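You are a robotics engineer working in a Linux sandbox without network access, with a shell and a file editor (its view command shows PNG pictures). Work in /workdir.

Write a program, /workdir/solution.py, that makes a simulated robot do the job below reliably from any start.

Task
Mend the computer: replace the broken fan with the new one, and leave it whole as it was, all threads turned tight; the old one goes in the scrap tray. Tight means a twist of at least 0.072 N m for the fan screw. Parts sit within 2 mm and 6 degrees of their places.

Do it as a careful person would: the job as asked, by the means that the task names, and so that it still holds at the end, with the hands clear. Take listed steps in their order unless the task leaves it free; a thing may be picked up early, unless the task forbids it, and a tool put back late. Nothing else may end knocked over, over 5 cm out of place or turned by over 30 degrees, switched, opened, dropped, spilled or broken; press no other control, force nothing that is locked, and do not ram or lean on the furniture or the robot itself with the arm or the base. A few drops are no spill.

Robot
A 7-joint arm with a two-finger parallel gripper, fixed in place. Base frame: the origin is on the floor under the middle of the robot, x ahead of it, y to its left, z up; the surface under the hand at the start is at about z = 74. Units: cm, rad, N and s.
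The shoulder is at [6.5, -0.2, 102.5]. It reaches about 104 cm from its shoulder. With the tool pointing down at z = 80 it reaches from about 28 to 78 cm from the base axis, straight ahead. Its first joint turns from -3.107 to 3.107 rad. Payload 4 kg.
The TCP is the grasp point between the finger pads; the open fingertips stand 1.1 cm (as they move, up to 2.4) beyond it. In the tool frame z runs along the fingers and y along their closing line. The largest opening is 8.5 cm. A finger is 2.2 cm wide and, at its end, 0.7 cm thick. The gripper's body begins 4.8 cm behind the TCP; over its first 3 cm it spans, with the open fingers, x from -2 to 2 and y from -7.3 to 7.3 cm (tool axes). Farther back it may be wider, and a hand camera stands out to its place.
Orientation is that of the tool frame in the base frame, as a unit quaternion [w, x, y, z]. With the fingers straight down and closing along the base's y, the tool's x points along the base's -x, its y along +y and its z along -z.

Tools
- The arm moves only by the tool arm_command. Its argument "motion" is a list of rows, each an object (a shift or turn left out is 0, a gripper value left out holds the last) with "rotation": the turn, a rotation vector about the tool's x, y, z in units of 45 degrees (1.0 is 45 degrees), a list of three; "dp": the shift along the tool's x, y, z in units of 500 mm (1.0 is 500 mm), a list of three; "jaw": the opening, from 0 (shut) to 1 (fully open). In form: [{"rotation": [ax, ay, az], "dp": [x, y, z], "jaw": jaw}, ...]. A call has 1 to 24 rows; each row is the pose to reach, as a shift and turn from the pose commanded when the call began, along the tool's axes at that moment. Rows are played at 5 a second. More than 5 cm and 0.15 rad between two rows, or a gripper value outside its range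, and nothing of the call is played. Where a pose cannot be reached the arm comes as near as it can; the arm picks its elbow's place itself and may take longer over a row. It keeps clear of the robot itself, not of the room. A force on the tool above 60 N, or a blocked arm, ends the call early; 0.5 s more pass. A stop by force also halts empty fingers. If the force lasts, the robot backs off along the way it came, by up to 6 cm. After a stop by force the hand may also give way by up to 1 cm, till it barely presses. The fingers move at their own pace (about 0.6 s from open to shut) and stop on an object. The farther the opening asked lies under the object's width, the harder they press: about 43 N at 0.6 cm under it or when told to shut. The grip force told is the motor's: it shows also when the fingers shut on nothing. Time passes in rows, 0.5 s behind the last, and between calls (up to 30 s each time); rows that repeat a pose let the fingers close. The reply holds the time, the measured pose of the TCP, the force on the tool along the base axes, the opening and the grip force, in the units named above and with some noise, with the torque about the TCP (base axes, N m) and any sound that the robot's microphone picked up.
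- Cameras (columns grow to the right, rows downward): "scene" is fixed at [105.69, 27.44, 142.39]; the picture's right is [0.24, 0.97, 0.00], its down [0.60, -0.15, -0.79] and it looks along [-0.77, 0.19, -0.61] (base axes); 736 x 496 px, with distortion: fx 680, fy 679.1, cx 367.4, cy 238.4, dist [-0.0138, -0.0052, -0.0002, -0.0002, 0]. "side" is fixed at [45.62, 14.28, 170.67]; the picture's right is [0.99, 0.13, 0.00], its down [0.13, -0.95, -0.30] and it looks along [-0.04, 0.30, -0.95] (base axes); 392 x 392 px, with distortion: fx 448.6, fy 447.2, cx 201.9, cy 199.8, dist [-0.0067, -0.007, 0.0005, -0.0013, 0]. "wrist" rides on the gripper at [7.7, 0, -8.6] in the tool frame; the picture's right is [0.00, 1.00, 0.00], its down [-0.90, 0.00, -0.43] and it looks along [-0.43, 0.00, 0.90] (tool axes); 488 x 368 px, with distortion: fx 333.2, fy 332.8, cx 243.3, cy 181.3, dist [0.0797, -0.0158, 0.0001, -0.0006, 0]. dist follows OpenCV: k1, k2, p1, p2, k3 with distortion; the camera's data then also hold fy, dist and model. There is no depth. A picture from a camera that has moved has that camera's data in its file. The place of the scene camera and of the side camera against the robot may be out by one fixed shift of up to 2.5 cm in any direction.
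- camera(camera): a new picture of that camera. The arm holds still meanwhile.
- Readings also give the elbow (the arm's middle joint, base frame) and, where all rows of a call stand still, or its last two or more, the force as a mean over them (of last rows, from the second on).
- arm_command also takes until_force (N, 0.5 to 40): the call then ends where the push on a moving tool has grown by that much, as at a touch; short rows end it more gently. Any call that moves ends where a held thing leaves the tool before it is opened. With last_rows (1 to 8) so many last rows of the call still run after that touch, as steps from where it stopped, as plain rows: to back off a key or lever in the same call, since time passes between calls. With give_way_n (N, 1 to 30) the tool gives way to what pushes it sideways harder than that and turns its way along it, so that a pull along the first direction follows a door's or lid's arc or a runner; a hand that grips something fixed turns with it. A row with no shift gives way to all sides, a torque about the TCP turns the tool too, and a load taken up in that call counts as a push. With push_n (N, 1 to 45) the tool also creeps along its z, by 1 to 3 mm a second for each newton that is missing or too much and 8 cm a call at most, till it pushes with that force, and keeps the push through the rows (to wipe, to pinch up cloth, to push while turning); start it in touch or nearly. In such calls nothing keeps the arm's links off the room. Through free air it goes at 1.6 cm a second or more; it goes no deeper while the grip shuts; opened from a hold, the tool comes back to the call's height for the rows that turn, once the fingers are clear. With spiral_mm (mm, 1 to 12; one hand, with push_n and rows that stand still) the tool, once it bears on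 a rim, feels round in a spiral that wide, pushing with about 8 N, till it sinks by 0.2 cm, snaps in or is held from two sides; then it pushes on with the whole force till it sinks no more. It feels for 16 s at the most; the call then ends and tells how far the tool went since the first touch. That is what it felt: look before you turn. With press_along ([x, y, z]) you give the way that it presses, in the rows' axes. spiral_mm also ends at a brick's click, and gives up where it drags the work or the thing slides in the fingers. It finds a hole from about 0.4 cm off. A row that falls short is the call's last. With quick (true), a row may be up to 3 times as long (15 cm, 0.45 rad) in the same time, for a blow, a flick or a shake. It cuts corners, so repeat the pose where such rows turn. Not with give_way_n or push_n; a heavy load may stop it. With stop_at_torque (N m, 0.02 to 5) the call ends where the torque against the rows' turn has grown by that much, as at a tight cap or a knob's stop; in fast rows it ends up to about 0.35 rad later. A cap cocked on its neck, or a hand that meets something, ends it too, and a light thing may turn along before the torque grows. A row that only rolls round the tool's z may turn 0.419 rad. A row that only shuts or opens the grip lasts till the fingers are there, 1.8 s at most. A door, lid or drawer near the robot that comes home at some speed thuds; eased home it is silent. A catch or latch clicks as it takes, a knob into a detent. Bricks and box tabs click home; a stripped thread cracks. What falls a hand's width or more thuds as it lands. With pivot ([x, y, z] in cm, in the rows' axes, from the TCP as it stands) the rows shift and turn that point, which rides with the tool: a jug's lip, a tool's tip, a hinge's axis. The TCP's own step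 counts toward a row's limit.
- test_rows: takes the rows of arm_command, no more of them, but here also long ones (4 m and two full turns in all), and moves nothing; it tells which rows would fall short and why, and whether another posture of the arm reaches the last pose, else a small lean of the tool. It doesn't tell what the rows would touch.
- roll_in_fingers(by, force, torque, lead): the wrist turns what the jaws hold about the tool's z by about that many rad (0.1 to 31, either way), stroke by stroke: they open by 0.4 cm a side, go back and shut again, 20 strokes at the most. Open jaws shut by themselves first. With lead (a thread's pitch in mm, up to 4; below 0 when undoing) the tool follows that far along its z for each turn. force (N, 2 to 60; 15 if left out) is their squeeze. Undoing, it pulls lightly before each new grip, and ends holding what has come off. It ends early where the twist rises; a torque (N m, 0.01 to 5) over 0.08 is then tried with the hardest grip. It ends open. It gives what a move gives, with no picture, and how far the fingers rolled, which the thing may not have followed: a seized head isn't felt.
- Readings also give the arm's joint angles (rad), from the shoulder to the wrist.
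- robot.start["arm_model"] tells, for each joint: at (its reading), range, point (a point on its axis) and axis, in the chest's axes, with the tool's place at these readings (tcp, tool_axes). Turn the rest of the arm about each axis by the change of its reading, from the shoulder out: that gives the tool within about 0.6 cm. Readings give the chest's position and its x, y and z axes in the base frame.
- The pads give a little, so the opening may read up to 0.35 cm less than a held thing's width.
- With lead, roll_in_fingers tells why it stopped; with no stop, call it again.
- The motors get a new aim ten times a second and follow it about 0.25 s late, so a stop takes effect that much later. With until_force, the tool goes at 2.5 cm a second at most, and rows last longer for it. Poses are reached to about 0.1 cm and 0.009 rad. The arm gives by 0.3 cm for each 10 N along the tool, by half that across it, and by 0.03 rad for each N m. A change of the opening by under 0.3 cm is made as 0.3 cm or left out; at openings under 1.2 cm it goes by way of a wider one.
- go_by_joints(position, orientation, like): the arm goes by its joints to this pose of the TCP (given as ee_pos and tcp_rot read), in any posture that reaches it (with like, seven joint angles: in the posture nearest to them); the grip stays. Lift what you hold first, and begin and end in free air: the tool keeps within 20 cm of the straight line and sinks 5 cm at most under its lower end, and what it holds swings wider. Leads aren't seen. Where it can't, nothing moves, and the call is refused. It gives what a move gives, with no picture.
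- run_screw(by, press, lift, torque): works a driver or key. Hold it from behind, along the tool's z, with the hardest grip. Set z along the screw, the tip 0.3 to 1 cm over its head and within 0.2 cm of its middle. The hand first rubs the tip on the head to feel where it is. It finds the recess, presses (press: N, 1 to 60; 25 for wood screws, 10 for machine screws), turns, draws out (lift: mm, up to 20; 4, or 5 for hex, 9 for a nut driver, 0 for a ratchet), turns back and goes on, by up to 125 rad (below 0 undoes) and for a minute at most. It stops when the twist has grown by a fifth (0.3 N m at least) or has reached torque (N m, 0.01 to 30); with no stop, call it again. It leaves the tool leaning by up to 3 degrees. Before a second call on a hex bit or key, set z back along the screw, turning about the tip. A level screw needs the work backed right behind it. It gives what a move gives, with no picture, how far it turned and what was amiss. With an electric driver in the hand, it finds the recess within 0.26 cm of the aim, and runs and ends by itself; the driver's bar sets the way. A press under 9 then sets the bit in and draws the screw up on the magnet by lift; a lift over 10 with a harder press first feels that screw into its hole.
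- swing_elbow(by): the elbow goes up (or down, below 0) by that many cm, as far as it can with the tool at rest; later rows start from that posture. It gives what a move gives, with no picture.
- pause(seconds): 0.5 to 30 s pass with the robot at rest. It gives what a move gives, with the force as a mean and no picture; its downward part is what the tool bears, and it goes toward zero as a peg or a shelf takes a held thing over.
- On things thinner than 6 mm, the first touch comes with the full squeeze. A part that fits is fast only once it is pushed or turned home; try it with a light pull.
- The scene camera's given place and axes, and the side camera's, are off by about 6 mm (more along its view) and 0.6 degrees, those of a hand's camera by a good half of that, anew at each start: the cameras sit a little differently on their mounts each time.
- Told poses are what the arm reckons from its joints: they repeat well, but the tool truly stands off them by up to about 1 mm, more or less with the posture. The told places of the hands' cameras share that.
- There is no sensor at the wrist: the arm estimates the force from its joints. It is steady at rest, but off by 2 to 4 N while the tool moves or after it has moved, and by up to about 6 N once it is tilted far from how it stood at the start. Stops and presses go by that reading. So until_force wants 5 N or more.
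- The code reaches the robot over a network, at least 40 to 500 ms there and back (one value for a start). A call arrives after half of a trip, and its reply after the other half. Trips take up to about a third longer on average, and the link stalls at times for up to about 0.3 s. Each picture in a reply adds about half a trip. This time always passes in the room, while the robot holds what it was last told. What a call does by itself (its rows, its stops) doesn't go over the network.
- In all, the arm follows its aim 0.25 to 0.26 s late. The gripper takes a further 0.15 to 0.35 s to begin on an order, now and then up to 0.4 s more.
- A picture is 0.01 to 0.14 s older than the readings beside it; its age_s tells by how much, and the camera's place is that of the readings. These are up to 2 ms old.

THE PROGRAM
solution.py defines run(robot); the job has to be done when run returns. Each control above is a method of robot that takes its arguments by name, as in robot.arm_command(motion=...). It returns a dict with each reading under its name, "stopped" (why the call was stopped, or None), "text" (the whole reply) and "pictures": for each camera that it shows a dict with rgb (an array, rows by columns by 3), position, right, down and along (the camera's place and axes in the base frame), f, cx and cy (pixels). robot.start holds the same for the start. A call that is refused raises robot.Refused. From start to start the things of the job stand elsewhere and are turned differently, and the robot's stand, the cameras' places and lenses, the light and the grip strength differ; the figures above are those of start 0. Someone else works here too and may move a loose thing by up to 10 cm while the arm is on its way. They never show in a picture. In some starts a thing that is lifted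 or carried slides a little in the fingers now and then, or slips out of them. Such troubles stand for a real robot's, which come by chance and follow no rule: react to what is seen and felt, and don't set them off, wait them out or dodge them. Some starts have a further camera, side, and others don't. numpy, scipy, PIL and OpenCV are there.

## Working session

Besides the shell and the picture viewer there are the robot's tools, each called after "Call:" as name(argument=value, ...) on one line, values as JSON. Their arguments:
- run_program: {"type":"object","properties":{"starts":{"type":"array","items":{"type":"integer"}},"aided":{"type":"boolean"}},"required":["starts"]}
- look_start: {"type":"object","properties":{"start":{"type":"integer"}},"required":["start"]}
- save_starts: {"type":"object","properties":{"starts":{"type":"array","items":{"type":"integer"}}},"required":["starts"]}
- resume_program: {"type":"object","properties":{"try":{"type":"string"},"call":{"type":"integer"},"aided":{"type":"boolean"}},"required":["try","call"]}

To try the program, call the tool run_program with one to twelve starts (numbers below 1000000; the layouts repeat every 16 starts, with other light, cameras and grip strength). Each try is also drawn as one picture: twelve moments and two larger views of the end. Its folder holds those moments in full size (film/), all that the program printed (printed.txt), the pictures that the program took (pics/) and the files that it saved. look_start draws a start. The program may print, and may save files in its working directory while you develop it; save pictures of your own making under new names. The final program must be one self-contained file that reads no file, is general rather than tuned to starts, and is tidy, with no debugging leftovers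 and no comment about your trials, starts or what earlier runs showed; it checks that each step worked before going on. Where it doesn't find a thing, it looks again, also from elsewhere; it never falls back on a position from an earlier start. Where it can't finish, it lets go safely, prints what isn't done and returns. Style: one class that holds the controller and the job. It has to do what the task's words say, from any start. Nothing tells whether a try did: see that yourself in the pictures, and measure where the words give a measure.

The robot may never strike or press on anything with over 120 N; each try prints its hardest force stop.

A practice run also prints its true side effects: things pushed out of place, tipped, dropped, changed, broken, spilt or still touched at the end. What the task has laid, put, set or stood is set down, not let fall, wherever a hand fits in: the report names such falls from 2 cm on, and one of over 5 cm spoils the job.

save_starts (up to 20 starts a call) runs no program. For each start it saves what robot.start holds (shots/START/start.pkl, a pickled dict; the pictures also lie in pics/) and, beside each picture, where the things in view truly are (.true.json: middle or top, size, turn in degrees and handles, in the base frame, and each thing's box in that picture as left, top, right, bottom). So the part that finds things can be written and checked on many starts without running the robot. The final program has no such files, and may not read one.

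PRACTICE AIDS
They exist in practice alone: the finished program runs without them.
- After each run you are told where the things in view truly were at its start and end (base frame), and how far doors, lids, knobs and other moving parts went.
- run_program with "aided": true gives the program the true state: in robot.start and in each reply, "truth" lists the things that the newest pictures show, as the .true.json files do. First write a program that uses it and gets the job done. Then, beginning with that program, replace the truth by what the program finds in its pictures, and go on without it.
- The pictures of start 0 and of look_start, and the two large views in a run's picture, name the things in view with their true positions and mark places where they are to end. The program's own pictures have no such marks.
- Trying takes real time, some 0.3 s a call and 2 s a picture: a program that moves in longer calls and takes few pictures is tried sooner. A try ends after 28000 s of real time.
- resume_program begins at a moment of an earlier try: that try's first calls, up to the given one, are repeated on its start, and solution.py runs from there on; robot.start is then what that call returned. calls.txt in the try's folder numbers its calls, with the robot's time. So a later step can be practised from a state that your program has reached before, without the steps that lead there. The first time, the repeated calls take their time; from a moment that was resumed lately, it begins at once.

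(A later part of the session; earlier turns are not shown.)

Call:
run_program(starts=[1,3,4,5,6,7,8,9,10,11,12,13], aided=true)

```text
start 1: the program ran to its end; ended at 82 s after 84 calls; force stops 0; side effects: none; picture: runs/011_start1/film.png
truly, at the start (base frame, cm): new fan middle [23.9, 44.5, 74.7], turned -155.0 degrees; finger guard middle [45.0, 47.9, 80.3], turned 0.0 degrees; fan screw middle [42.6, 45.4, 79.5], turned 0.0 degrees; fan screw middle [47.5, 50.3, 79.5], turned 0.0 degrees; broken fan middle [45.0, 47.9, 79.1], turned 0.0 degrees; scrap tray top [39.0, 62.6, 74.4], turned 0.0 degrees; mini computer middle [45.0, 47.9, 77.2], turned 0.0 degrees; scrap tray middle [39.0, 62.6, 75.1], turned 0.0 degrees
truly, at the end (base frame, cm): new fan middle [23.9, 44.6, 74.7], turned -155.0 degrees; finger guard middle [45.0, 47.9, 80.3], turned 0.0 degrees; fan screw middle [42.6, 45.4, 79.5], turned 0.0 degrees; fan screw middle [47.5, 50.3, 79.5], turned 0.0 degrees; broken fan middle [45.0, 47.9, 79.1], turned 0.0 degrees; scrap tray top [39.0, 62.6, 74.4], turned 0.0 degrees; mini computer middle [45.0, 47.9, 77.2], turned 0.0 degrees; scrap tray middle [39.0, 62.6, 75.1], turned 0.0 degrees; yellow cross screwdriver middle [61.8, 43.1, 75.5], turned 25.0 degrees; leaflet middle [39.5, 81.4, 87.3], turned 3.0 degrees
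cams ['scene', 'wrist', 'side'] fan [23.9, 44.5, 74.7] -155.0
grip 32.3
EVENT carry 2 [0, 0, 10] 73.6 (array([ 0. , -0. ,  1.3]), 0) [-0.1  0.   1.6] {'name': 'new fan', 'centre': [23.9, 44.6, 84.4], 'size': [6.0, 6.0, 1.5], 'yaw': -155.0, 'tilt': 0, 'foot_top_z': [83.7, 85.2]} 6.0 32.9 | None []

start 3: the program ran to its end; ended at 111 s after 84 calls; force stops 0; side effects: none; picture: runs/011_start3/film.png
truly, at the start (base frame, cm): new fan middle [27.0, 31.4, 74.7], turned -58.0 degrees; finger guard middle [40.0, 37.9, 80.3], turned 0.0 degrees; fan screw middle [42.5, 40.3, 79.5], turned 0.0 degrees; broken fan middle [40.0, 37.9, 79.1], turned 0.0 degrees; scrap tray top [13.7, 35.8, 74.4], turned 177.0 degrees; yellow cross screwdriver middle [56.9, 32.2, 75.5], turned 31.0 degrees; mini computer middle [40.0, 37.9, 77.2], turned 0.0 degrees
truly, at the end (base frame, cm): new fan middle [27.0, 31.4, 74.7], turned -58.0 degrees; finger guard middle [40.0, 37.9, 80.3], turned 0.0 degrees; fan screw middle [37.6, 35.4, 79.5], turned 0.0 degrees; fan screw middle [42.5, 40.3, 79.5], turned 0.0 degrees; broken fan middle [40.0, 37.9, 79.1], turned 0.0 degrees; scrap tray top [13.7, 35.8, 74.4], turned 177.0 degrees; mini computer middle [40.0, 37.9, 77.2], turned 0.0 degrees; scrap tray middle [13.7, 35.8, 75.1], turned 177.0 degrees; yellow cross screwdriver middle [56.9, 32.2, 75.5], turned 31.0 degrees; leaflet middle [45.9, 62.5, 87.3], turned -2.0 degrees
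cams ['scene', 'wrist', 'side'] fan [27.0, 31.4, 74.7] -58.0
grip 44.7

start 4: the program ran to its end; ended at 97 s after 84 calls; force stops 0; side effects: none; picture: runs/011_start4/film.png
truly, at the start (base frame, cm): new fan middle [25.6, 40.8, 74.7], turned -90.0 degrees; finger guard middle [50.0, 42.9, 80.3], turned 0.0 degrees; fan screw middle [47.6, 40.4, 79.5], turned 0.0 degrees; fan screw middle [52.5, 45.3, 79.5], turned 0.0 degrees; broken fan middle [50.0, 42.9, 79.1], turned 0.0 degrees; scrap tray top [33.2, 52.7, 74.4], turned 19.0 degrees; scrap tray middle [33.2, 52.7, 75.1], turned 19.0 degrees
truly, at the end (base frame, cm): new fan middle [25.6, 40.8, 74.7], turned -90.0 degrees; finger guard middle [50.0, 42.9, 80.3], turned 0.0 degrees; fan screw middle [47.6, 40.4, 79.5], turned 0.0 degrees; fan screw middle [52.5, 45.3, 79.5], turned 0.0 degrees; broken fan middle [50.0, 42.9, 79.1], turned 0.0 degrees; scrap tray top [33.2, 52.7, 74.4], turned 19.0 degrees; scrap tray middle [33.2, 52.7, 75.1], turned 19.0 degrees; mini computer middle [50.0, 42.9, 77.2], turned 0.0 degrees; leaflet middle [36.7, 74.8, 87.3], turned 5.0 degrees; yellow cross screwdriver middle [66.9, 36.4, 75.5], turned 31.0 degrees
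cams ['scene', 'wrist', 'side'] fan [25.6, 40.8, 74.7] -90.0
grip 32.8

start 5: the program ran to its end; ended at 105 s after 84 calls; force stops 0; side effects: none; picture: runs/011_start5/film.png
truly, at the start (base frame, cm): new fan middle [19.1, 50.9, 74.7], turned -85.0 degrees; finger guard middle [45.0, 42.9, 80.3], turned 0.0 degrees; fan screw middle [42.6, 40.4, 79.5], turned 0.0 degrees; fan screw middle [47.5, 45.3, 79.5], turned 0.0 degrees; broken fan middle [45.0, 42.9, 79.1], turned 0.0 degrees; scrap tray top [30.3, 54.6, 74.4], turned -7.0 degrees; yellow cross screwdriver middle [61.3, 38.2, 75.5], turned 31.0 degrees; mini computer middle [45.0, 42.9, 77.2], turned 0.0 degrees
truly, at the end (base frame, cm): new fan middle [19.3, 50.7, 74.7], turned -85.0 degrees; finger guard middle [45.0, 42.9, 80.3], turned 0.0 degrees; fan screw middle [42.6, 40.4, 79.5], turned 0.0 degrees; fan screw middle [47.5, 45.3, 79.5], turned 0.0 degrees; broken fan middle [45.0, 42.9, 79.1], turned 0.0 degrees; scrap tray top [30.3, 54.6, 74.4], turned -7.0 degrees; scrap tray middle [30.3, 54.6, 75.1], turned -7.0 degrees; mini computer middle [45.0, 42.9, 77.2], turned 0.0 degrees; leaflet middle [41.9, 72.6, 87.3], turned -1.0 degrees
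cams ['scene', 'wrist', 'side'] fan [19.1, 50.9, 74.7] -85.0
grip 41.5

start 6: the program ran to its end; ended at 117 s after 77 calls; force stops 0; side effects: none; picture: runs/011_start6/film.png
truly, at the start (base frame, cm): new fan middle [33.1, 40.0, 74.7], turned 107.0 degrees; finger guard middle [45.0, 37.9, 80.3], turned 0.0 degrees; fan screw middle [42.6, 35.4, 79.5], turned 0.0 degrees; fan screw middle [47.5, 40.3, 79.5], turned 0.0 degrees; broken fan middle [45.0, 37.9, 79.1], turned 0.0 degrees; scrap tray top [19.8, 42.7, 74.4], turned 91.0 degrees; yellow cross screwdriver middle [62.6, 32.9, 75.5], turned 32.0 degrees
truly, at the end (base frame, cm): new fan middle [31.0, 37.7, 74.7], turned 106.0 degrees; finger guard middle [45.0, 37.9, 80.3], turned 0.0 degrees; fan screw middle [42.6, 35.5, 79.5], turned 0.0 degrees; fan screw middle [47.5, 40.3, 79.5], turned 0.0 degrees; broken fan middle [45.0, 37.9, 79.1], turned 0.0 degrees; scrap tray top [19.8, 42.7, 74.4], turned 91.0 degrees; scrap tray middle [19.8, 42.7, 75.1], turned 91.0 degrees; mini computer middle [45.0, 37.9, 77.2], turned 0.0 degrees; leaflet middle [43.6, 66.2, 87.3], turned -4.0 degrees; yellow cross screwdriver middle [62.6, 32.9, 75.5], turned 32.0 degrees
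cams ['scene', 'wrist', 'side'] fan [33.1, 40.0, 74.7] 107.0
grip 44.9
EVENT carry 1 [-3, -2, 10] 70.3 (array([-0.1,  0. ,  1.3]), 0) [ 0.5 -0.6 11.3] {'name': 'new fan', 'centre': [30.9, 37.7, 74.7], 'size': [6.0, 6.0, 1.5], 'yaw': 106.0, 'tilt': 0, 'foot_top_z': [74.0, 75.5]} 4.9 0.0 | stopped in row 5: the held thing left the tool; the commanded pose is now the measured one ['heard: thud']
EVENT carry 1 [3, 2, 10] 73.0 (array([ 0.5, -0.6, 11.3]), 0) [ 2.6  6.2 11.2] {'name': 'new fan', 'centre': [30.9, 37.7, 74.7], 'size': [6.0, 6.0, 1.5], 'yaw': 106.0, 'tilt': 0, 'foot_top_z': [74.0, 75.5]} 0.0 29.3 | None []

start 7: the program ran to its end; ended at 89 s after 84 calls; force stops 0; side effects: none; picture: runs/011_start7/film.png
truly, at the start (base frame, cm): new fan middle [33.1, 38.4, 74.7], turned -80.0 degrees; finger guard middle [55.0, 42.9, 80.3], turned 0.0 degrees; fan screw middle [52.6, 40.4, 79.5], turned 0.0 degrees; fan screw middle [57.5, 45.3, 79.5], turned 0.0 degrees; broken fan middle [55.0, 42.9, 79.1], turned 0.0 degrees; scrap tray top [37.3, 50.6, 74.4], turned -18.0 degrees
truly, at the end (base frame, cm): new fan middle [33.1, 38.5, 74.7], turned -80.0 degrees; finger guard middle [55.0, 42.9, 80.3], turned 0.0 degrees; fan screw middle [52.6, 40.4, 79.5], turned 0.0 degrees; fan screw middle [57.5, 45.3, 79.5], turned 0.0 degrees; broken fan middle [55.0, 42.9, 79.1], turned 0.0 degrees; scrap tray top [37.3, 50.6, 74.4], turned -18.0 degrees; scrap tray middle [37.3, 50.6, 75.1], turned -18.0 degrees; mini computer middle [55.0, 42.9, 77.2], turned 0.0 degrees; yellow cross screwdriver middle [72.0, 37.6, 75.5], turned 25.0 degrees; leaflet middle [51.9, 78.5, 87.3], turned 3.0 degrees
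cams ['scene', 'wrist', 'side'] fan [33.1, 38.4, 74.7] -80.0
grip 25.6

start 8: the program ran to its end; ended at 124 s after 84 calls; force stops 0; side effects: none; picture: runs/011_start8/film.png
truly, at the start (base frame, cm): new fan middle [26.6, 44.3, 74.7], turned 38.0 degrees; finger guard middle [50.0, 52.9, 80.3], turned 0.0 degrees; fan screw middle [47.6, 50.4, 79.5], turned 0.0 degrees; fan screw middle [52.5, 55.3, 79.5], turned 0.0 degrees; broken fan middle [50.0, 52.9, 79.1], turned 0.0 degrees; scrap tray top [28.8, 64.0, 74.4], turned -5.0 degrees; mini computer middle [50.0, 52.9, 77.2], turned 0.0 degrees
truly, at the end (base frame, cm): new fan middle [26.6, 44.3, 74.7], turned 38.0 degrees; finger guard middle [50.0, 52.9, 80.3], turned 0.0 degrees; fan screw middle [47.6, 50.4, 79.5], turned 0.0 degrees; fan screw middle [52.5, 55.3, 79.5], turned 0.0 degrees; broken fan middle [50.0, 52.9, 79.1], turned 0.0 degrees; scrap tray top [28.8, 64.0, 74.4], turned -5.0 degrees; scrap tray middle [28.8, 64.0, 75.1], turned -5.0 degrees; mini computer middle [50.0, 52.9, 77.2], turned 0.0 degrees; yellow cross screwdriver middle [69.2, 48.2, 75.5], turned 23.0 degrees
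cams ['scene', 'wrist', 'side'] fan [26.6, 44.3, 74.7] 38.0
grip 29.5

start 9: the program ran to its end; ended at 120 s after 84 calls; force stops 0; side effects: none; picture: runs/011_start9/film.png
truly, at the start (base frame, cm): new fan middle [29.5, 37.2, 74.7], turned -95.0 degrees; finger guard middle [50.0, 42.9, 80.3], turned 0.0 degrees; fan screw middle [47.6, 40.4, 79.5], turned 0.0 degrees; fan screw middle [52.5, 45.3, 79.5], turned 0.0 degrees; broken fan middle [50.0, 42.9, 79.1], turned 0.0 degrees; scrap tray top [29.3, 52.0, 74.4], turned -6.0 degrees
truly, at the end (base frame, cm): new fan middle [29.7, 38.1, 74.7], turned -93.0 degrees; finger guard middle [50.0, 42.9, 80.3], turned 0.0 degrees; fan screw middle [47.6, 40.4, 79.5], turned 0.0 degrees; fan screw middle [52.5, 45.3, 79.5], turned 0.0 degrees; broken fan middle [50.0, 42.9, 79.1], turned 0.0 degrees; scrap tray top [29.3, 52.0, 74.4], turned -6.0 degrees; scrap tray middle [29.3, 52.0, 75.1], turned -6.0 degrees; mini computer middle [50.0, 42.9, 77.2], turned 0.0 degrees; yellow cross screwdriver middle [67.5, 37.4, 75.5], turned 25.0 degrees; leaflet middle [49.1, 77.9, 87.3], turned -3.0 degrees
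cams ['scene', 'wrist', 'side'] fan [29.5, 37.2, 74.7] -95.0
grip 21.6
EVENT carry 2 [0, 0, 1] 112.8 (array([-0. ,  0. ,  1.3]), 0) [ 0.1 -0.2  3.1] {'name': 'new fan', 'centre': [29.7, 37.5, 74.7], 'size': [6.0, 6.0, 1.5], 'yaw': -93.0, 'tilt': 0, 'foot_top_z': [74.0, 75.5]} 3.45 6.7 | None []

start 10: the program ran to its end; ended at 102 s after 84 calls; force stops 0; side effects: none; picture: runs/011_start10/film.png
truly, at the start (base frame, cm): new fan middle [30.4, 29.8, 74.7], turned 25.0 degrees; finger guard middle [45.0, 37.9, 80.3], turned 0.0 degrees; fan screw middle [42.6, 35.4, 79.5], turned 0.0 degrees; fan screw middle [47.5, 40.3, 79.5], turned 0.0 degrees; broken fan middle [45.0, 37.9, 79.1], turned 0.0 degrees; scrap tray top [25.4, 47.5, 74.4], turned -82.0 degrees; mini computer middle [45.0, 37.9, 77.2], turned 0.0 degrees; yellow cross screwdriver middle [61.4, 32.8, 75.5], turned 28.0 degrees; scrap tray middle [25.4, 47.5, 75.1], turned -82.0 degrees
truly, at the end (base frame, cm): new fan middle [30.6, 29.9, 74.7], turned 25.0 degrees; finger guard middle [45.0, 37.9, 80.3], turned 0.0 degrees; fan screw middle [42.6, 35.4, 79.5], turned 0.0 degrees; fan screw middle [47.5, 40.3, 79.5], turned 0.0 degrees; broken fan middle [45.0, 37.9, 79.1], turned 0.0 degrees; scrap tray top [25.4, 47.5, 74.4], turned -82.0 degrees; mini computer middle [45.0, 37.9, 77.2], turned 0.0 degrees; scrap tray middle [25.4, 47.5, 75.1], turned -82.0 degrees; yellow cross screwdriver middle [61.4, 32.8, 75.5], turned 28.0 degrees; leaflet middle [48.9, 71.3, 87.3], turned 18.0 degrees
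cams ['scene', 'wrist', 'side'] fan [30.4, 29.8, 74.7] 25.0
grip 41.8

start 11: the program ran to its end; ended at 86 s after 84 calls; force stops 0; side effects: none; picture: runs/011_start11/film.png
truly, at the start (base frame, cm): new fan middle [26.5, 38.2, 74.7], turned 108.0 degrees; finger guard middle [40.0, 47.9, 80.3], turned 0.0 degrees; fan screw middle [37.6, 45.4, 79.5], turned 0.0 degrees; fan screw middle [42.5, 50.3, 79.5], turned 0.0 degrees; broken fan middle [40.0, 47.9, 79.1], turned 0.0 degrees; scrap tray top [24.0, 56.5, 74.4], turned -24.0 degrees; scrap tray middle [24.0, 56.5, 75.1], turned -24.0 degrees; mini computer middle [40.0, 47.9, 77.2], turned 0.0 degrees
truly, at the end (base frame, cm): new fan middle [26.5, 38.3, 74.7], turned 108.0 degrees; finger guard middle [40.0, 47.9, 80.3], turned 0.0 degrees; fan screw middle [37.6, 45.4, 79.5], turned 0.0 degrees; fan screw middle [42.5, 50.3, 79.5], turned 0.0 degrees; broken fan middle [40.0, 47.9, 79.1], turned 0.0 degrees; scrap tray top [24.0, 56.5, 74.4], turned -24.0 degrees; mini computer middle [40.0, 47.9, 77.2], turned 0.0 degrees; scrap tray middle [24.0, 56.5, 75.1], turned -24.0 degrees; yellow cross screwdriver middle [58.0, 42.4, 75.5], turned 36.0 degrees; leaflet middle [36.3, 80.5, 87.3], turned -13.0 degrees
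cams ['scene', 'wrist', 'side'] fan [26.5, 38.2, 74.7] 108.0
grip 40.4

start 12: the program ran to its end; ended at 81 s after 84 calls; force stops 0; side effects: none; picture: runs/011_start12/film.png
truly, at the start (base frame, cm): new fan middle [25.0, 35.6, 74.7], turned 178.0 degrees; finger guard middle [45.0, 42.9, 80.3], turned 0.0 degrees; fan screw middle [42.6, 40.4, 79.5], turned 0.0 degrees; fan screw middle [47.5, 45.3, 79.5], turned 0.0 degrees; broken fan middle [45.0, 42.9, 79.1], turned 0.0 degrees; scrap tray top [26.0, 51.5, 74.4], turned -27.0 degrees; scrap tray middle [26.0, 51.5, 75.1], turned -27.0 degrees
truly, at the end (base frame, cm): new fan middle [25.1, 35.6, 74.7], turned 178.0 degrees; finger guard middle [45.0, 42.9, 80.3], turned 0.0 degrees; fan screw middle [42.6, 40.4, 79.5], turned 0.0 degrees; fan screw middle [47.5, 45.3, 79.5], turned 0.0 degrees; broken fan middle [45.0, 42.9, 79.1], turned 0.0 degrees; scrap tray top [26.0, 51.5, 74.4], turned -27.0 degrees; scrap tray middle [26.0, 51.5, 75.1], turned -27.0 degrees; mini computer middle [45.0, 42.9, 77.2], turned 0.0 degrees; yellow cross screwdriver middle [62.1, 38.0, 75.5], turned 35.0 degrees
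cams ['scene', 'wrist', 'side'] fan [25.0, 35.6, 74.7] 178.0
grip 25.3

start 13: the program ran to its end; ended at 84 s after 84 calls; force stops 0; side effects: none; picture: runs/011_start13/film.png
truly, at the start (base frame, cm): new fan middle [39.6, 40.0, 74.7], turned -134.0 degrees; finger guard middle [55.0, 47.9, 80.3], turned 0.0 degrees; fan screw middle [52.6, 45.4, 79.5], turned 0.0 degrees; fan screw middle [57.5, 50.3, 79.5], turned 0.0 degrees; broken fan middle [55.0, 47.9, 79.1], turned 0.0 degrees; scrap tray top [36.2, 52.5, 74.4], turned 82.0 degrees; scrap tray middle [36.2, 52.5, 75.1], turned 82.0 degrees
truly, at the end (base frame, cm): new fan middle [39.7, 40.2, 74.7], turned -134.0 degrees; finger guard middle [55.0, 47.9, 80.3], turned 0.0 degrees; fan screw middle [52.6, 45.4, 79.5], turned 0.0 degrees; fan screw middle [57.5, 50.3, 79.5], turned 0.0 degrees; broken fan middle [55.0, 47.9, 79.1], turned 0.0 degrees; scrap tray top [36.2, 52.5, 74.4], turned 82.0 degrees; scrap tray middle [36.2, 52.5, 75.1], turned 82.0 degrees; mini computer middle [55.0, 47.9, 77.2], turned 0.0 degrees; yellow cross screwdriver middle [72.0, 43.4, 75.5], turned 28.0 degrees; leaflet middle [66.1, 68.7, 87.3], turned 6.0 degrees
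cams ['scene', 'wrist', 'side'] fan [39.6, 40.0, 74.7] -134.0
grip 31.6
EVENT carry 1 [3, 2, 10] 49.9 (array([ 0.1, -0. ,  1.2]), 0) [ 0.  -0.1  1.9] {'name': 'new fan', 'centre': [42.7, 42.1, 84.1], 'size': [6.0, 6.0, 1.5], 'yaw': -134.0, 'tilt': 0, 'foot_top_z': [83.4, 84.9]} 5.99 31.6 | None []
```

```bash
cd /workdir; ls; ls dev runs | head -80; cat dev/base.py
```

```text
dev
pics
runs
shots
solution.py
start0
tmp
dev:
base.py
e1.py
e10.py
e2.py
e3.py
e4.py
e5.py
e6.py
e7.py
e8.py
e9.py
p.sh
sheet.py

runs:
002_start0
003_start0
004_start0
005_start2
006_start2
007_start0
008_start0
008_start2
009_start2
010_start2
011_start1
011_start10
011_start11
011_start12
011_start13
011_start3
011_start4
011_start5
011_start6
011_start7
011_start8
011_start9
import numpy as np, cv2, pickle, time
from scipy.spatial.transform import Rotation as Rot

def qR(q):
    return Rot.from_quat([q[1], q[2], q[3], q[0]]).as_matrix()
def Rq(R):
    x, y, z, w = Rot.from_matrix(R).as_quat()
    return [float(w), float(x), float(y), float(z)]
DOWN = np.array([[-1., 0, 0], [0, 1, 0], [0, 0, -1]])
def Rz(a): return Rot.from_euler('z', a).as_matrix()
def Rv(v): return Rot.from_rotvec(v).as_matrix()
def down(yaw): return Rz(yaw) @ DOWN

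class Dev:
    def __init__(s, robot):
        s.r = robot
        s.last = robot.start
        s.n = 0
        if 'ee_pos' not in s.last: s.last = robot.pause(seconds=0.5)
        s.sync()
    def sync(s):
        s.p = np.array(s.last['ee_pos'], float); s.R = qR(s.last['tcp_rot'])
    def note(s, tag, rep):
        s.last = rep
        skip = ('chest', 'elbow', 'joints allow', 'stops so far')
        if tag: print('==', tag, '|', ' ; '.join(l for l in rep['text'].split('\n') if not l.startswith(skip)))
        return rep
    def rows(s, p, R, jaw, step, astep):
        d = s.R.T @ (np.asarray(p, float) - s.p)
        rv = Rot.from_matrix(s.R.T @ R).as_rotvec()
        n = max(1, int(np.ceil(max(np.linalg.norm(d) / step, np.linalg.norm(rv) / astep))))
        return d, rv, n
    def move(s, p=None, R=None, jaw=None, step=3.0, astep=0.12, hold=0, tag='move', **kw):
        p = s.p.copy() if p is None else np.asarray(p, float)
        R = s.R.copy() if R is None else R
        while True:
            d, rv, n = s.rows(p, R, jaw, step, astep)
            k = min(n, 24 - hold)
            m = []
            for i in range(1, k + 1):
                row = {'dp': list(map(float, d * i / n / 50)), 'rotation': list(map(float, rv * i / n / (np.pi / 4)))}
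                if jaw is not None: row['jaw'] = float(jaw)
                m.append(row)
            if k == n: m += [m[-1]] * hold
            rep = s.r.arm_command(motion=m, **kw)
            s.note(tag, rep)
            if rep['stopped'] or 'out of reach' in rep['text']:
                s.sync(); return rep
            s.p = s.p + s.R @ d * k / n
            s.R = s.R @ Rv(rv * k / n)
            if k == n: return rep
    def shot(s, name, cam='wrist'):
        rep = s.r.camera(camera=cam)
        pickle.dump(rep, open(f'{name}.pkl', 'wb'))
        cv2.imwrite(f'{name}.png', rep['pictures'][cam]['rgb'][:, :, ::-1])
        return rep
    def look(s, name, target, dist, yaw=0., lean=None):
        """camera axis through the target at that distance; lean: tool's tilt about its y"""
        R = down(yaw) if lean is None else down(yaw) @ Rv([0, lean, 0])
        along = R @ np.array([-0.43, 0, 0.903])
        p = np.asarray(target) - along * dist - R @ np.array([7.7, 0, -8.6])
        s.move(p, R, tag=name)
        return s.shot(name)
    def fk(s, q):
        m = ARM
        R = np.eye(3); t = np.zeros(3)
        for qi, a0, pt, ax in zip(q, m['at'], m['point'], m['axis']):
            ax = np.array(ax) / np.linalg.norm(ax); Ri = Rv(ax * (qi - a0)); pt = np.array(pt)
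            t = t + R @ (pt - Ri @ pt); R = R @ Ri
        return R @ np.array(m['tcp']) + t + [0, 0, 102.5], R @ np.array(m['tool_axes']).T
    def ik(s, p, R):
        from scipy.optimize import least_squares
        az = np.arctan2(p[1], p[0] - 6)
        yaw = np.arctan2(-R[0, 1], R[1, 1])
        q7 = (yaw - az) % (2 * np.pi) - np.pi
        def res(x):
            pp, RR = s.fk(np.insert(x, 2, 0))
            return np.r_[pp - p, 30 * Rot.from_matrix(R.T @ RR).as_rotvec()]
        r = least_squares(res, [az, 0.8, 1.2, 0, 1.1, q7])
        return np.insert(r.x, 2, 0), np.linalg.norm(r.fun)
    def go(s, p, R, tag='go'):
        p = np.asarray(p, float)
        q, e = s.ik(p, R)
        rep = s.r.go_by_joints(position=list(map(float, p)), orientation=Rq(R), like=list(map(float, q)))
        s.note(tag and f'{tag} {np.round(p,2)} q{np.round(q,2)} e{e:.2f}', rep)
        s.p, s.R = p, R
        return rep
    def roll(s, a, rate=0.4, dz=0., hold=0, tag='roll', **kw):
        n = int(np.ceil(abs(a) / rate))
        m = [{'dp': [0, 0, dz * i / n / 50], 'rotation': [0, 0, a * i / n / (np.pi / 4)]} for i in range(1, n + 1)]
        rep = s.note(tag, s.r.arm_command(motion=m + [m[-1]] * hold, **kw))
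        if rep['stopped'] or 'out of reach' in rep['text']: s.sync()
        else: s.p = s.p + s.R[:, 2] * dz; s.R = s.R @ Rz(a)
        return rep
    def tscrew(s, S):
        rep = s.r.camera(camera='wrist')
        c = [t for t in rep.get('truth', []) if t['name'] == 'fan screw']
        return min(c, key=lambda t: np.linalg.norm(np.array(t['centre'][:2]) - S)) if c else None
    def truth(s, *names):
        rep = s.r.camera(camera='wrist')
        for t in rep.get('truth', []):
            if not names or any(n in t['name'] for n in names): print('   T', t)

def Kmat(c): return np.array([[c['f'], 0, c['cx']], [0, c.get('fy', c['f']), c['cy']], [0, 0, 1.]])
def Rcam(c): return np.array([c['right'], c['down'], c['along']], float)
def project(c, P):
    Q = (np.asarray(P, float).reshape(-1, 3) - c['position']) @ Rcam(c).T
    return cv2.projectPoints(Q, np.zeros(3), np.zeros(3), Kmat(c), np.asarray(c['dist'], float))[0].reshape(-1, 2)
def ray(c, uv):
    xy = cv2.undistortPoints(np.asarray(uv, float).reshape(-1, 1, 2), Kmat(c), np.asarray(c['dist'], float)).reshape(-1, 2)
    return np.c_[xy, np.ones(len(xy))] @ Rcam(c)
def onplane(c, uv, z):
    r = ray(c, uv); return c['position'] + r * ((z - c['position'][2]) / r[:, 2:])
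def ortho(c, z, x0, y0, half, ppc):
    g = np.arange(-half * ppc, half * ppc + 1) / ppc
    X, Y = np.meshgrid(x0 + g, y0 - g)
    uv = project(c, np.c_[X.ravel(), Y.ravel(), np.full(X.size, z)]).reshape(*X.shape, 2).astype(np.float32)
    return cv2.remap(c['rgb'], uv[..., 0], uv[..., 1], cv2.INTER_CUBIC)
def load(f, cam='wrist'): return pickle.load(open(f, 'rb'))['pictures'][cam]
def triang(obs):
    A = np.zeros((3, 3)); b = np.zeros(3)
    for c, uv in obs:
        r = ray(c, uv)[0]; r /= np.linalg.norm(r); M = np.eye(3) - np.outer(r, r); A += M; b += M @ c['position']
    return np.linalg.solve(A, b)
ARM = {'at': [1.22976, 0.32323, -0.02339, 1.50622, 0.0075, 1.31196, 1.88775], 'range': [[-3.05433, 3.05433], [-2.19911, 2.19911], [-3.05433, 3.05433], [0.03491, 2.53073], [-3.05433, 3.05433], [-2.04204, 2.04204], [-3.05433, 3.05433]], 'point': [[6.0, 0.0, -12.84], [6.51, -0.18, 0.0], [9.34, 5.9, 19.95], [10.97, 12.4, 39.9], [16.65, 31.75, 34.58], [19.82, 41.48, 31.87], [19.8, 41.49, 15.12]], 'axis': [[0.0, 0.0, 1.0], [-0.9424, 0.3345, 0.0], [-0.1062, -0.2993, -0.9482], [-0.9495, 0.3135, 0.0074], [-0.3013, -0.9186, 0.2557], [-0.9502, 0.3118, 0.0002], [0.0001, -0.0004, 1.0]], 'slides': [False, False, False, False, False, False, False], 'tcp': [19.8, 41.5, 0.92], 'tool_axes': [[-1.0, 0.0001, 0.0001], [0.0001, 1.0, 0.0004], [-0.0001, 0.0004, -1.0]]}
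```

View /workdir/start0/pics/000_scene.png

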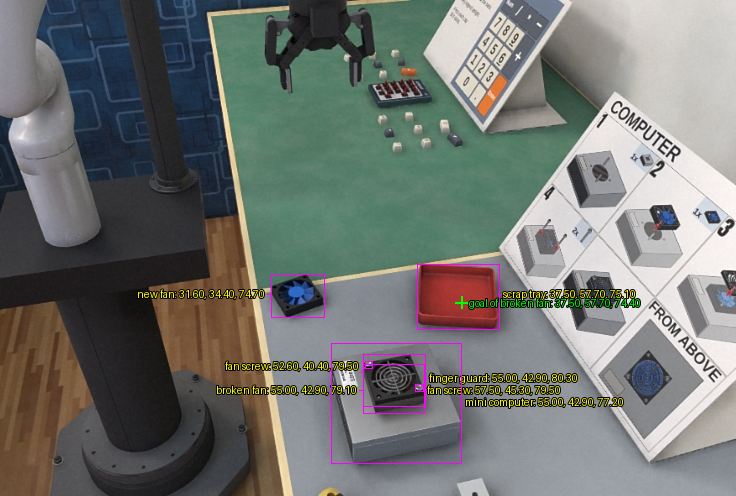

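```bash
cd /workdir; cat dev/sheet.py; cat dev/p.sh; ls runs/010_start2 runs/009_start2 runs/003_start0 runs/005_start2; cat dev/e9.py; cat dev/e10.py
```

```text
import sys, cv2, numpy as np, os
out=sys.argv[1]; cols=int(sys.argv[2]); sc=float(sys.argv[3])
ims=[]
for f in sys.argv[4:]:
    im=cv2.imread(f); im=cv2.resize(im,None,fx=sc,fy=sc,interpolation=cv2.INTER_CUBIC if sc>1 else cv2.INTER_AREA)
    cv2.putText(im,'/'.join(f.split('/')[-2:])[-28:],(5,16),0,0.5,(0,0,255),1); ims.append(im)
h=max(i.shape[0] for i in ims); w=max(i.shape[1] for i in ims)
ims=[cv2.copyMakeBorder(i,0,h-i.shape[0],0,w-i.shape[1],0) for i in ims]
while len(ims)%cols: ims.append(np.zeros_like(ims[0]))
cv2.imwrite(out,np.vstack([np.hstack(ims[i:i+cols]) for i in range(0,len(ims),cols)]))
#!/bin/bash
# compact view of a printed.txt
sed -E -e 's/tcp_rot: \[[^]]*\] ; //; s/joint angles: \[[^]]*\]( ; )?//; s/contact_force: /F/; s/mean force: /mF/; s/ee_pos: /p/; s/finger_gap/gap/; s/finger_force/ff/; s/moment: /M/; s/time: //' -e "s/'size': \[[^]]*\], //; s/'name': //; s/'centre': //; s/'foot_top_z'/z/" "$1" | cut -c1-${2:-330}
runs/003_start0:
above.pkl
above.png
after.pkl
after.png
at.pkl
at.png
cal0.pkl
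cal0.png
cal1.pkl
cal1.png
cal2.pkl
cal2.png
cal5.pkl
cal5.png
calls.txt
closed.pkl
closed.png
film
film.png
pics
printed.txt
solution.py

runs/005_start2:
both.pkl
both.png
cal0.pkl
cal0.png
cal1.pkl
cal1.png
cal2.pkl
cal2.png
cal3.pkl
cal3.png
calls.txt
film
film.png
lift1.pkl
lift1.png
lift2.pkl
lift2.png
loose0.pkl
loose0.png
loose1.pkl
loose1.png
pics
printed.txt
r00.pkl
r00.png
r01.pkl
r01.png
r10.pkl
r10.png
solution.py

runs/009_start2:
atguard.pkl
atguard.png
both.pkl
both.png
calls.txt
film
film.png
g1.pkl
g1.png
g2.pkl
g2.png
g2s.pkl
g2s.png
holdguard.pkl
holdguard.png
pics
printed.txt
solution.py

runs/010_start2:
bare1.pkl
bare1.png
bare2.pkl
bare2.png
bare3.pkl
bare3.png
calls.txt
film
film.png
old1.pkl
old1.png
old2.pkl
old2.png
old3.pkl
old3.png
old4.pkl
old4.png
old5.pkl
old5.png
parked.pkl
parked.png
parkeds.pkl
parkeds.png
pics
printed.txt
solution.py
def tt(d):
    rep = d.r.camera(camera='wrist')
    print('     ', [(t['name'][-5:], t['centre'], t['yaw'], t['tilt']) for t in rep['truth'] if t['name'] in ('fan screw', 'finger guard', 'broken fan')])
def run(robot):
    d = Dev(robot)
    C = np.array([40.0, 37.9])
    R = down(-np.pi/2)
    for off in ([0, 0], [0.05, 0], [0, 0.07], [0.1, 0], [0, -0.12], [-0.15, 0], [0.1, 0.15], [0.25, 0]):
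        P = C + off
        print('offset', off)
        d.move([*P, 84.2], R, step=0.5, hold=2, tag='')
        d.move([*P, 82.6], step=0.15, tag='mid'); tt(d)
        d.move([*P, 81.7], step=0.1, until_force=6, tag='down'); tt(d)
        d.move([*P, 84.2], step=0.3, tag=''); tt(d)
    d.move([*C, 86.5], step=0.5)
    T = np.array([41, 52 - 1.0]) - [14, 3]
    d.move([*T, 86.5], step=1.5); tt(d)
    d.move([*T, 78], step=0.5); tt(d)
    d.move([*T, 76.3], step=0.15); tt(d)
    d.move([*T, 75.3], step=0.1, until_force=6); tt(d)
    d.move(jaw=7.2/8.5); tt(d)
    d.move([*T, 81], step=1); tt(d)
    d.shot('parked'); d.shot('parkeds', 'scene')
    d.move([*T, 87], step=2)
    d.move([*C, 87]); d.shot('old1')
    d.move([*C, 80.6], step=0.5); d.move(jaw=0); d.shot('old2')
    d.move([*C, 84.6], step=0.3); d.shot('old3'); tt(d)
    d.move([14.2, 39.8, 84.6]); d.shot('old4')
    d.move([14.2, 39.8, 78], down(-np.pi/2 - 0.087), step=1); d.move([14.2, 39.8, 76], step=0.1, until_force=6); tt(d)
    d.move(jaw=7.2/8.5); tt(d)
    d.move(d.p + [0, 0, 10]); d.shot('old5')
    d.go([*C, 85], R); d.shot('bare1')
    d.go([*C, 85], down(-np.pi)); d.shot('bare2')
    d.look('bare3', [*C, 79], 15, -np.pi, lean=-0.5)
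def get(d, name, cams=('wrist', 'scene')):
    for cam in cams:
        rep = d.r.camera(camera=cam)
        c = [t for t in rep['truth'] if t['name'] == name and 'centre' in t]
        if c: return c[0]
def run(robot):
    d = Dev(robot)
    f = [t for t in robot.start['truth'] if t['name'] == 'new fan'][0]
    print('cams', list(robot.start['pictures']), 'fan', f['centre'], f['yaw'])
    for k in range(3):
        for i in range(3):
            P = np.array(f['centre'][:2]); az = np.arctan2(P[1], P[0] - 6)
            yaw = np.radians(f['yaw']); yaw += np.round((-np.pi * 1.2 - yaw) / (np.pi / 2)) * np.pi / 2
            d.go([*P, 88], down(yaw), tag='') 
            g = get(d, 'new fan')
            if g is None: print('lost'); return
            moved = np.linalg.norm(np.array(g['centre'][:2]) - P) > 0.3
            if moved: print('MOVED', f['centre'], f['yaw'], '->', g['centre'], g['yaw'], d.last['time'])
            f = g
            if not moved: break
        if f['tilt'] > 5 or f['centre'][2] > 75: print('not flat', f); return
        d.move([*P, 80], jaw=7.6/8.5, tag='')
        g = get(d, 'new fan')
        if np.linalg.norm(np.array(g['centre'][:2]) - P) > 0.3:
            print('MOVED late', f['centre'], f['yaw'], '->', g['centre'], g['yaw'], d.last['time']); f = g; d.move([*P, 88], tag=''); continue
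        d.move([*P, 76.0], step=1, tag='')
        rep = d.move(jaw=0, tag='')
        if k == 0: print('grip', rep['finger_force'])
        prev = None
        for w in ([0, 0, 2], [0, 0, 5], [0, 0, 10], [3, 0, 10], [-3, -2, 10], [3, 2, 10], [0, 0, 10], [0, 0, 5], [0, 0, 1]):
            rep = d.move(np.r_[P, 76] + w, step=1.5, tag='')
            g = get(d, 'new fan')
            rel = np.round(d.R.T @ (np.array(g['centre']) - rep['ee_pos']), 1) if g else None
            if rep['stopped'] or g is None or (prev is not None and (np.abs(rel - prev[0]).max() > 0.25 or abs(g['tilt'] - prev[1]) > 1)) or (prev is None and (abs(rel[2] - 1.3) > 0.2 or g['tilt'] > 1)):
                print('EVENT carry', k, w, rep['time'], prev, rel, g, rep['finger_gap'], rep['finger_force'], '|', rep['stopped'], [l for l in rep['text'].split('\n') if 'sound' in l or 'heard' in l])
            if rep['finger_gap'] < 3 or g is None: break
            prev = rel, g['tilt']
        else:
            d.move([*P, 75.5], step=0.15, until_force=6, tag='')
        d.move(jaw=7.6/8.5, tag='')
        d.move(np.r_[d.p[:2], 88], tag='')
        f = get(d, 'new fan')
        if f is None: print('lost'); return
```

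```bash
cd /workdir; python dev/sheet.py tmp/a.png 3 1.0 runs/010_start2/parked.png runs/010_start2/old1.png runs/010_start2/old3.png runs/010_start2/bare1.png runs/010_start2/bare2.png runs/010_start2/bare3.png runs/009_start2/holdguard.png runs/009_start2/g1.png runs/009_start2/both.png; cat shots/0/pics/000_scene.true.json | head -c 3000
```

```text
{"time_s": 0.0, "things": [{"name": "new fan", "centre": [31.6, 34.4, 74.7], "size": [6.0, 6.0, 1.5], "yaw": -76.0, "tilt": 0, "foot_top_z": [74.0, 75.5], "box": [271, 274, 324, 317]}, {"name": "finger guard", "centre": [55.0, 42.9, 80.3], "size": [6.0, 6.0, 0.8], "yaw": 0.0, "tilt": 0, "foot_top_z": [79.9, 80.7], "box": [363, 354, 425, 406]}, {"name": "fan screw", "centre": [52.6, 40.4, 79.5], "size": [0.9, 0.9, 3.1], "yaw": 0.0, "tilt": 0, "foot_top_z": [78.0, 81.1], "box": [365, 361, 372, 368]}, {"name": "fan screw", "centre": [57.5, 45.3, 79.5], "size": [0.9, 0.9, 3.1], "yaw": 0.0, "tilt": 0, "foot_top_z": [78.0, 81.1], "box": [415, 384, 423, 391]}, {"name": "broken fan", "centre": [55.0, 42.9, 79.1], "size": [6.0, 6.0, 1.5], "yaw": 0.0, "tilt": 0, "foot_top_z": [78.4, 79.9], "box": [363, 364, 424, 413]}, {"name": "scrap tray", "top": [37.5, 57.7, 74.4], "size": [10.6, 10.6], "yaw": -18.0}, {"name": "scrap tray", "centre": [37.5, 57.7, 75.1], "size": [11.5, 11.5, 2.2], "yaw": -18.0, "tilt": 0, "foot_top_z": [74.0, 76.2], "box": [417, 264, 499, 329]}, {"name": "mini computer", "centre": [55.0, 42.9, 77.2], "size": [13.0, 13.0, 6.5], "yaw": 0.0, "tilt": 0, "foot_top_z": [74.0, 80.5], "box": [331, 343, 461, 463]}]}
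```

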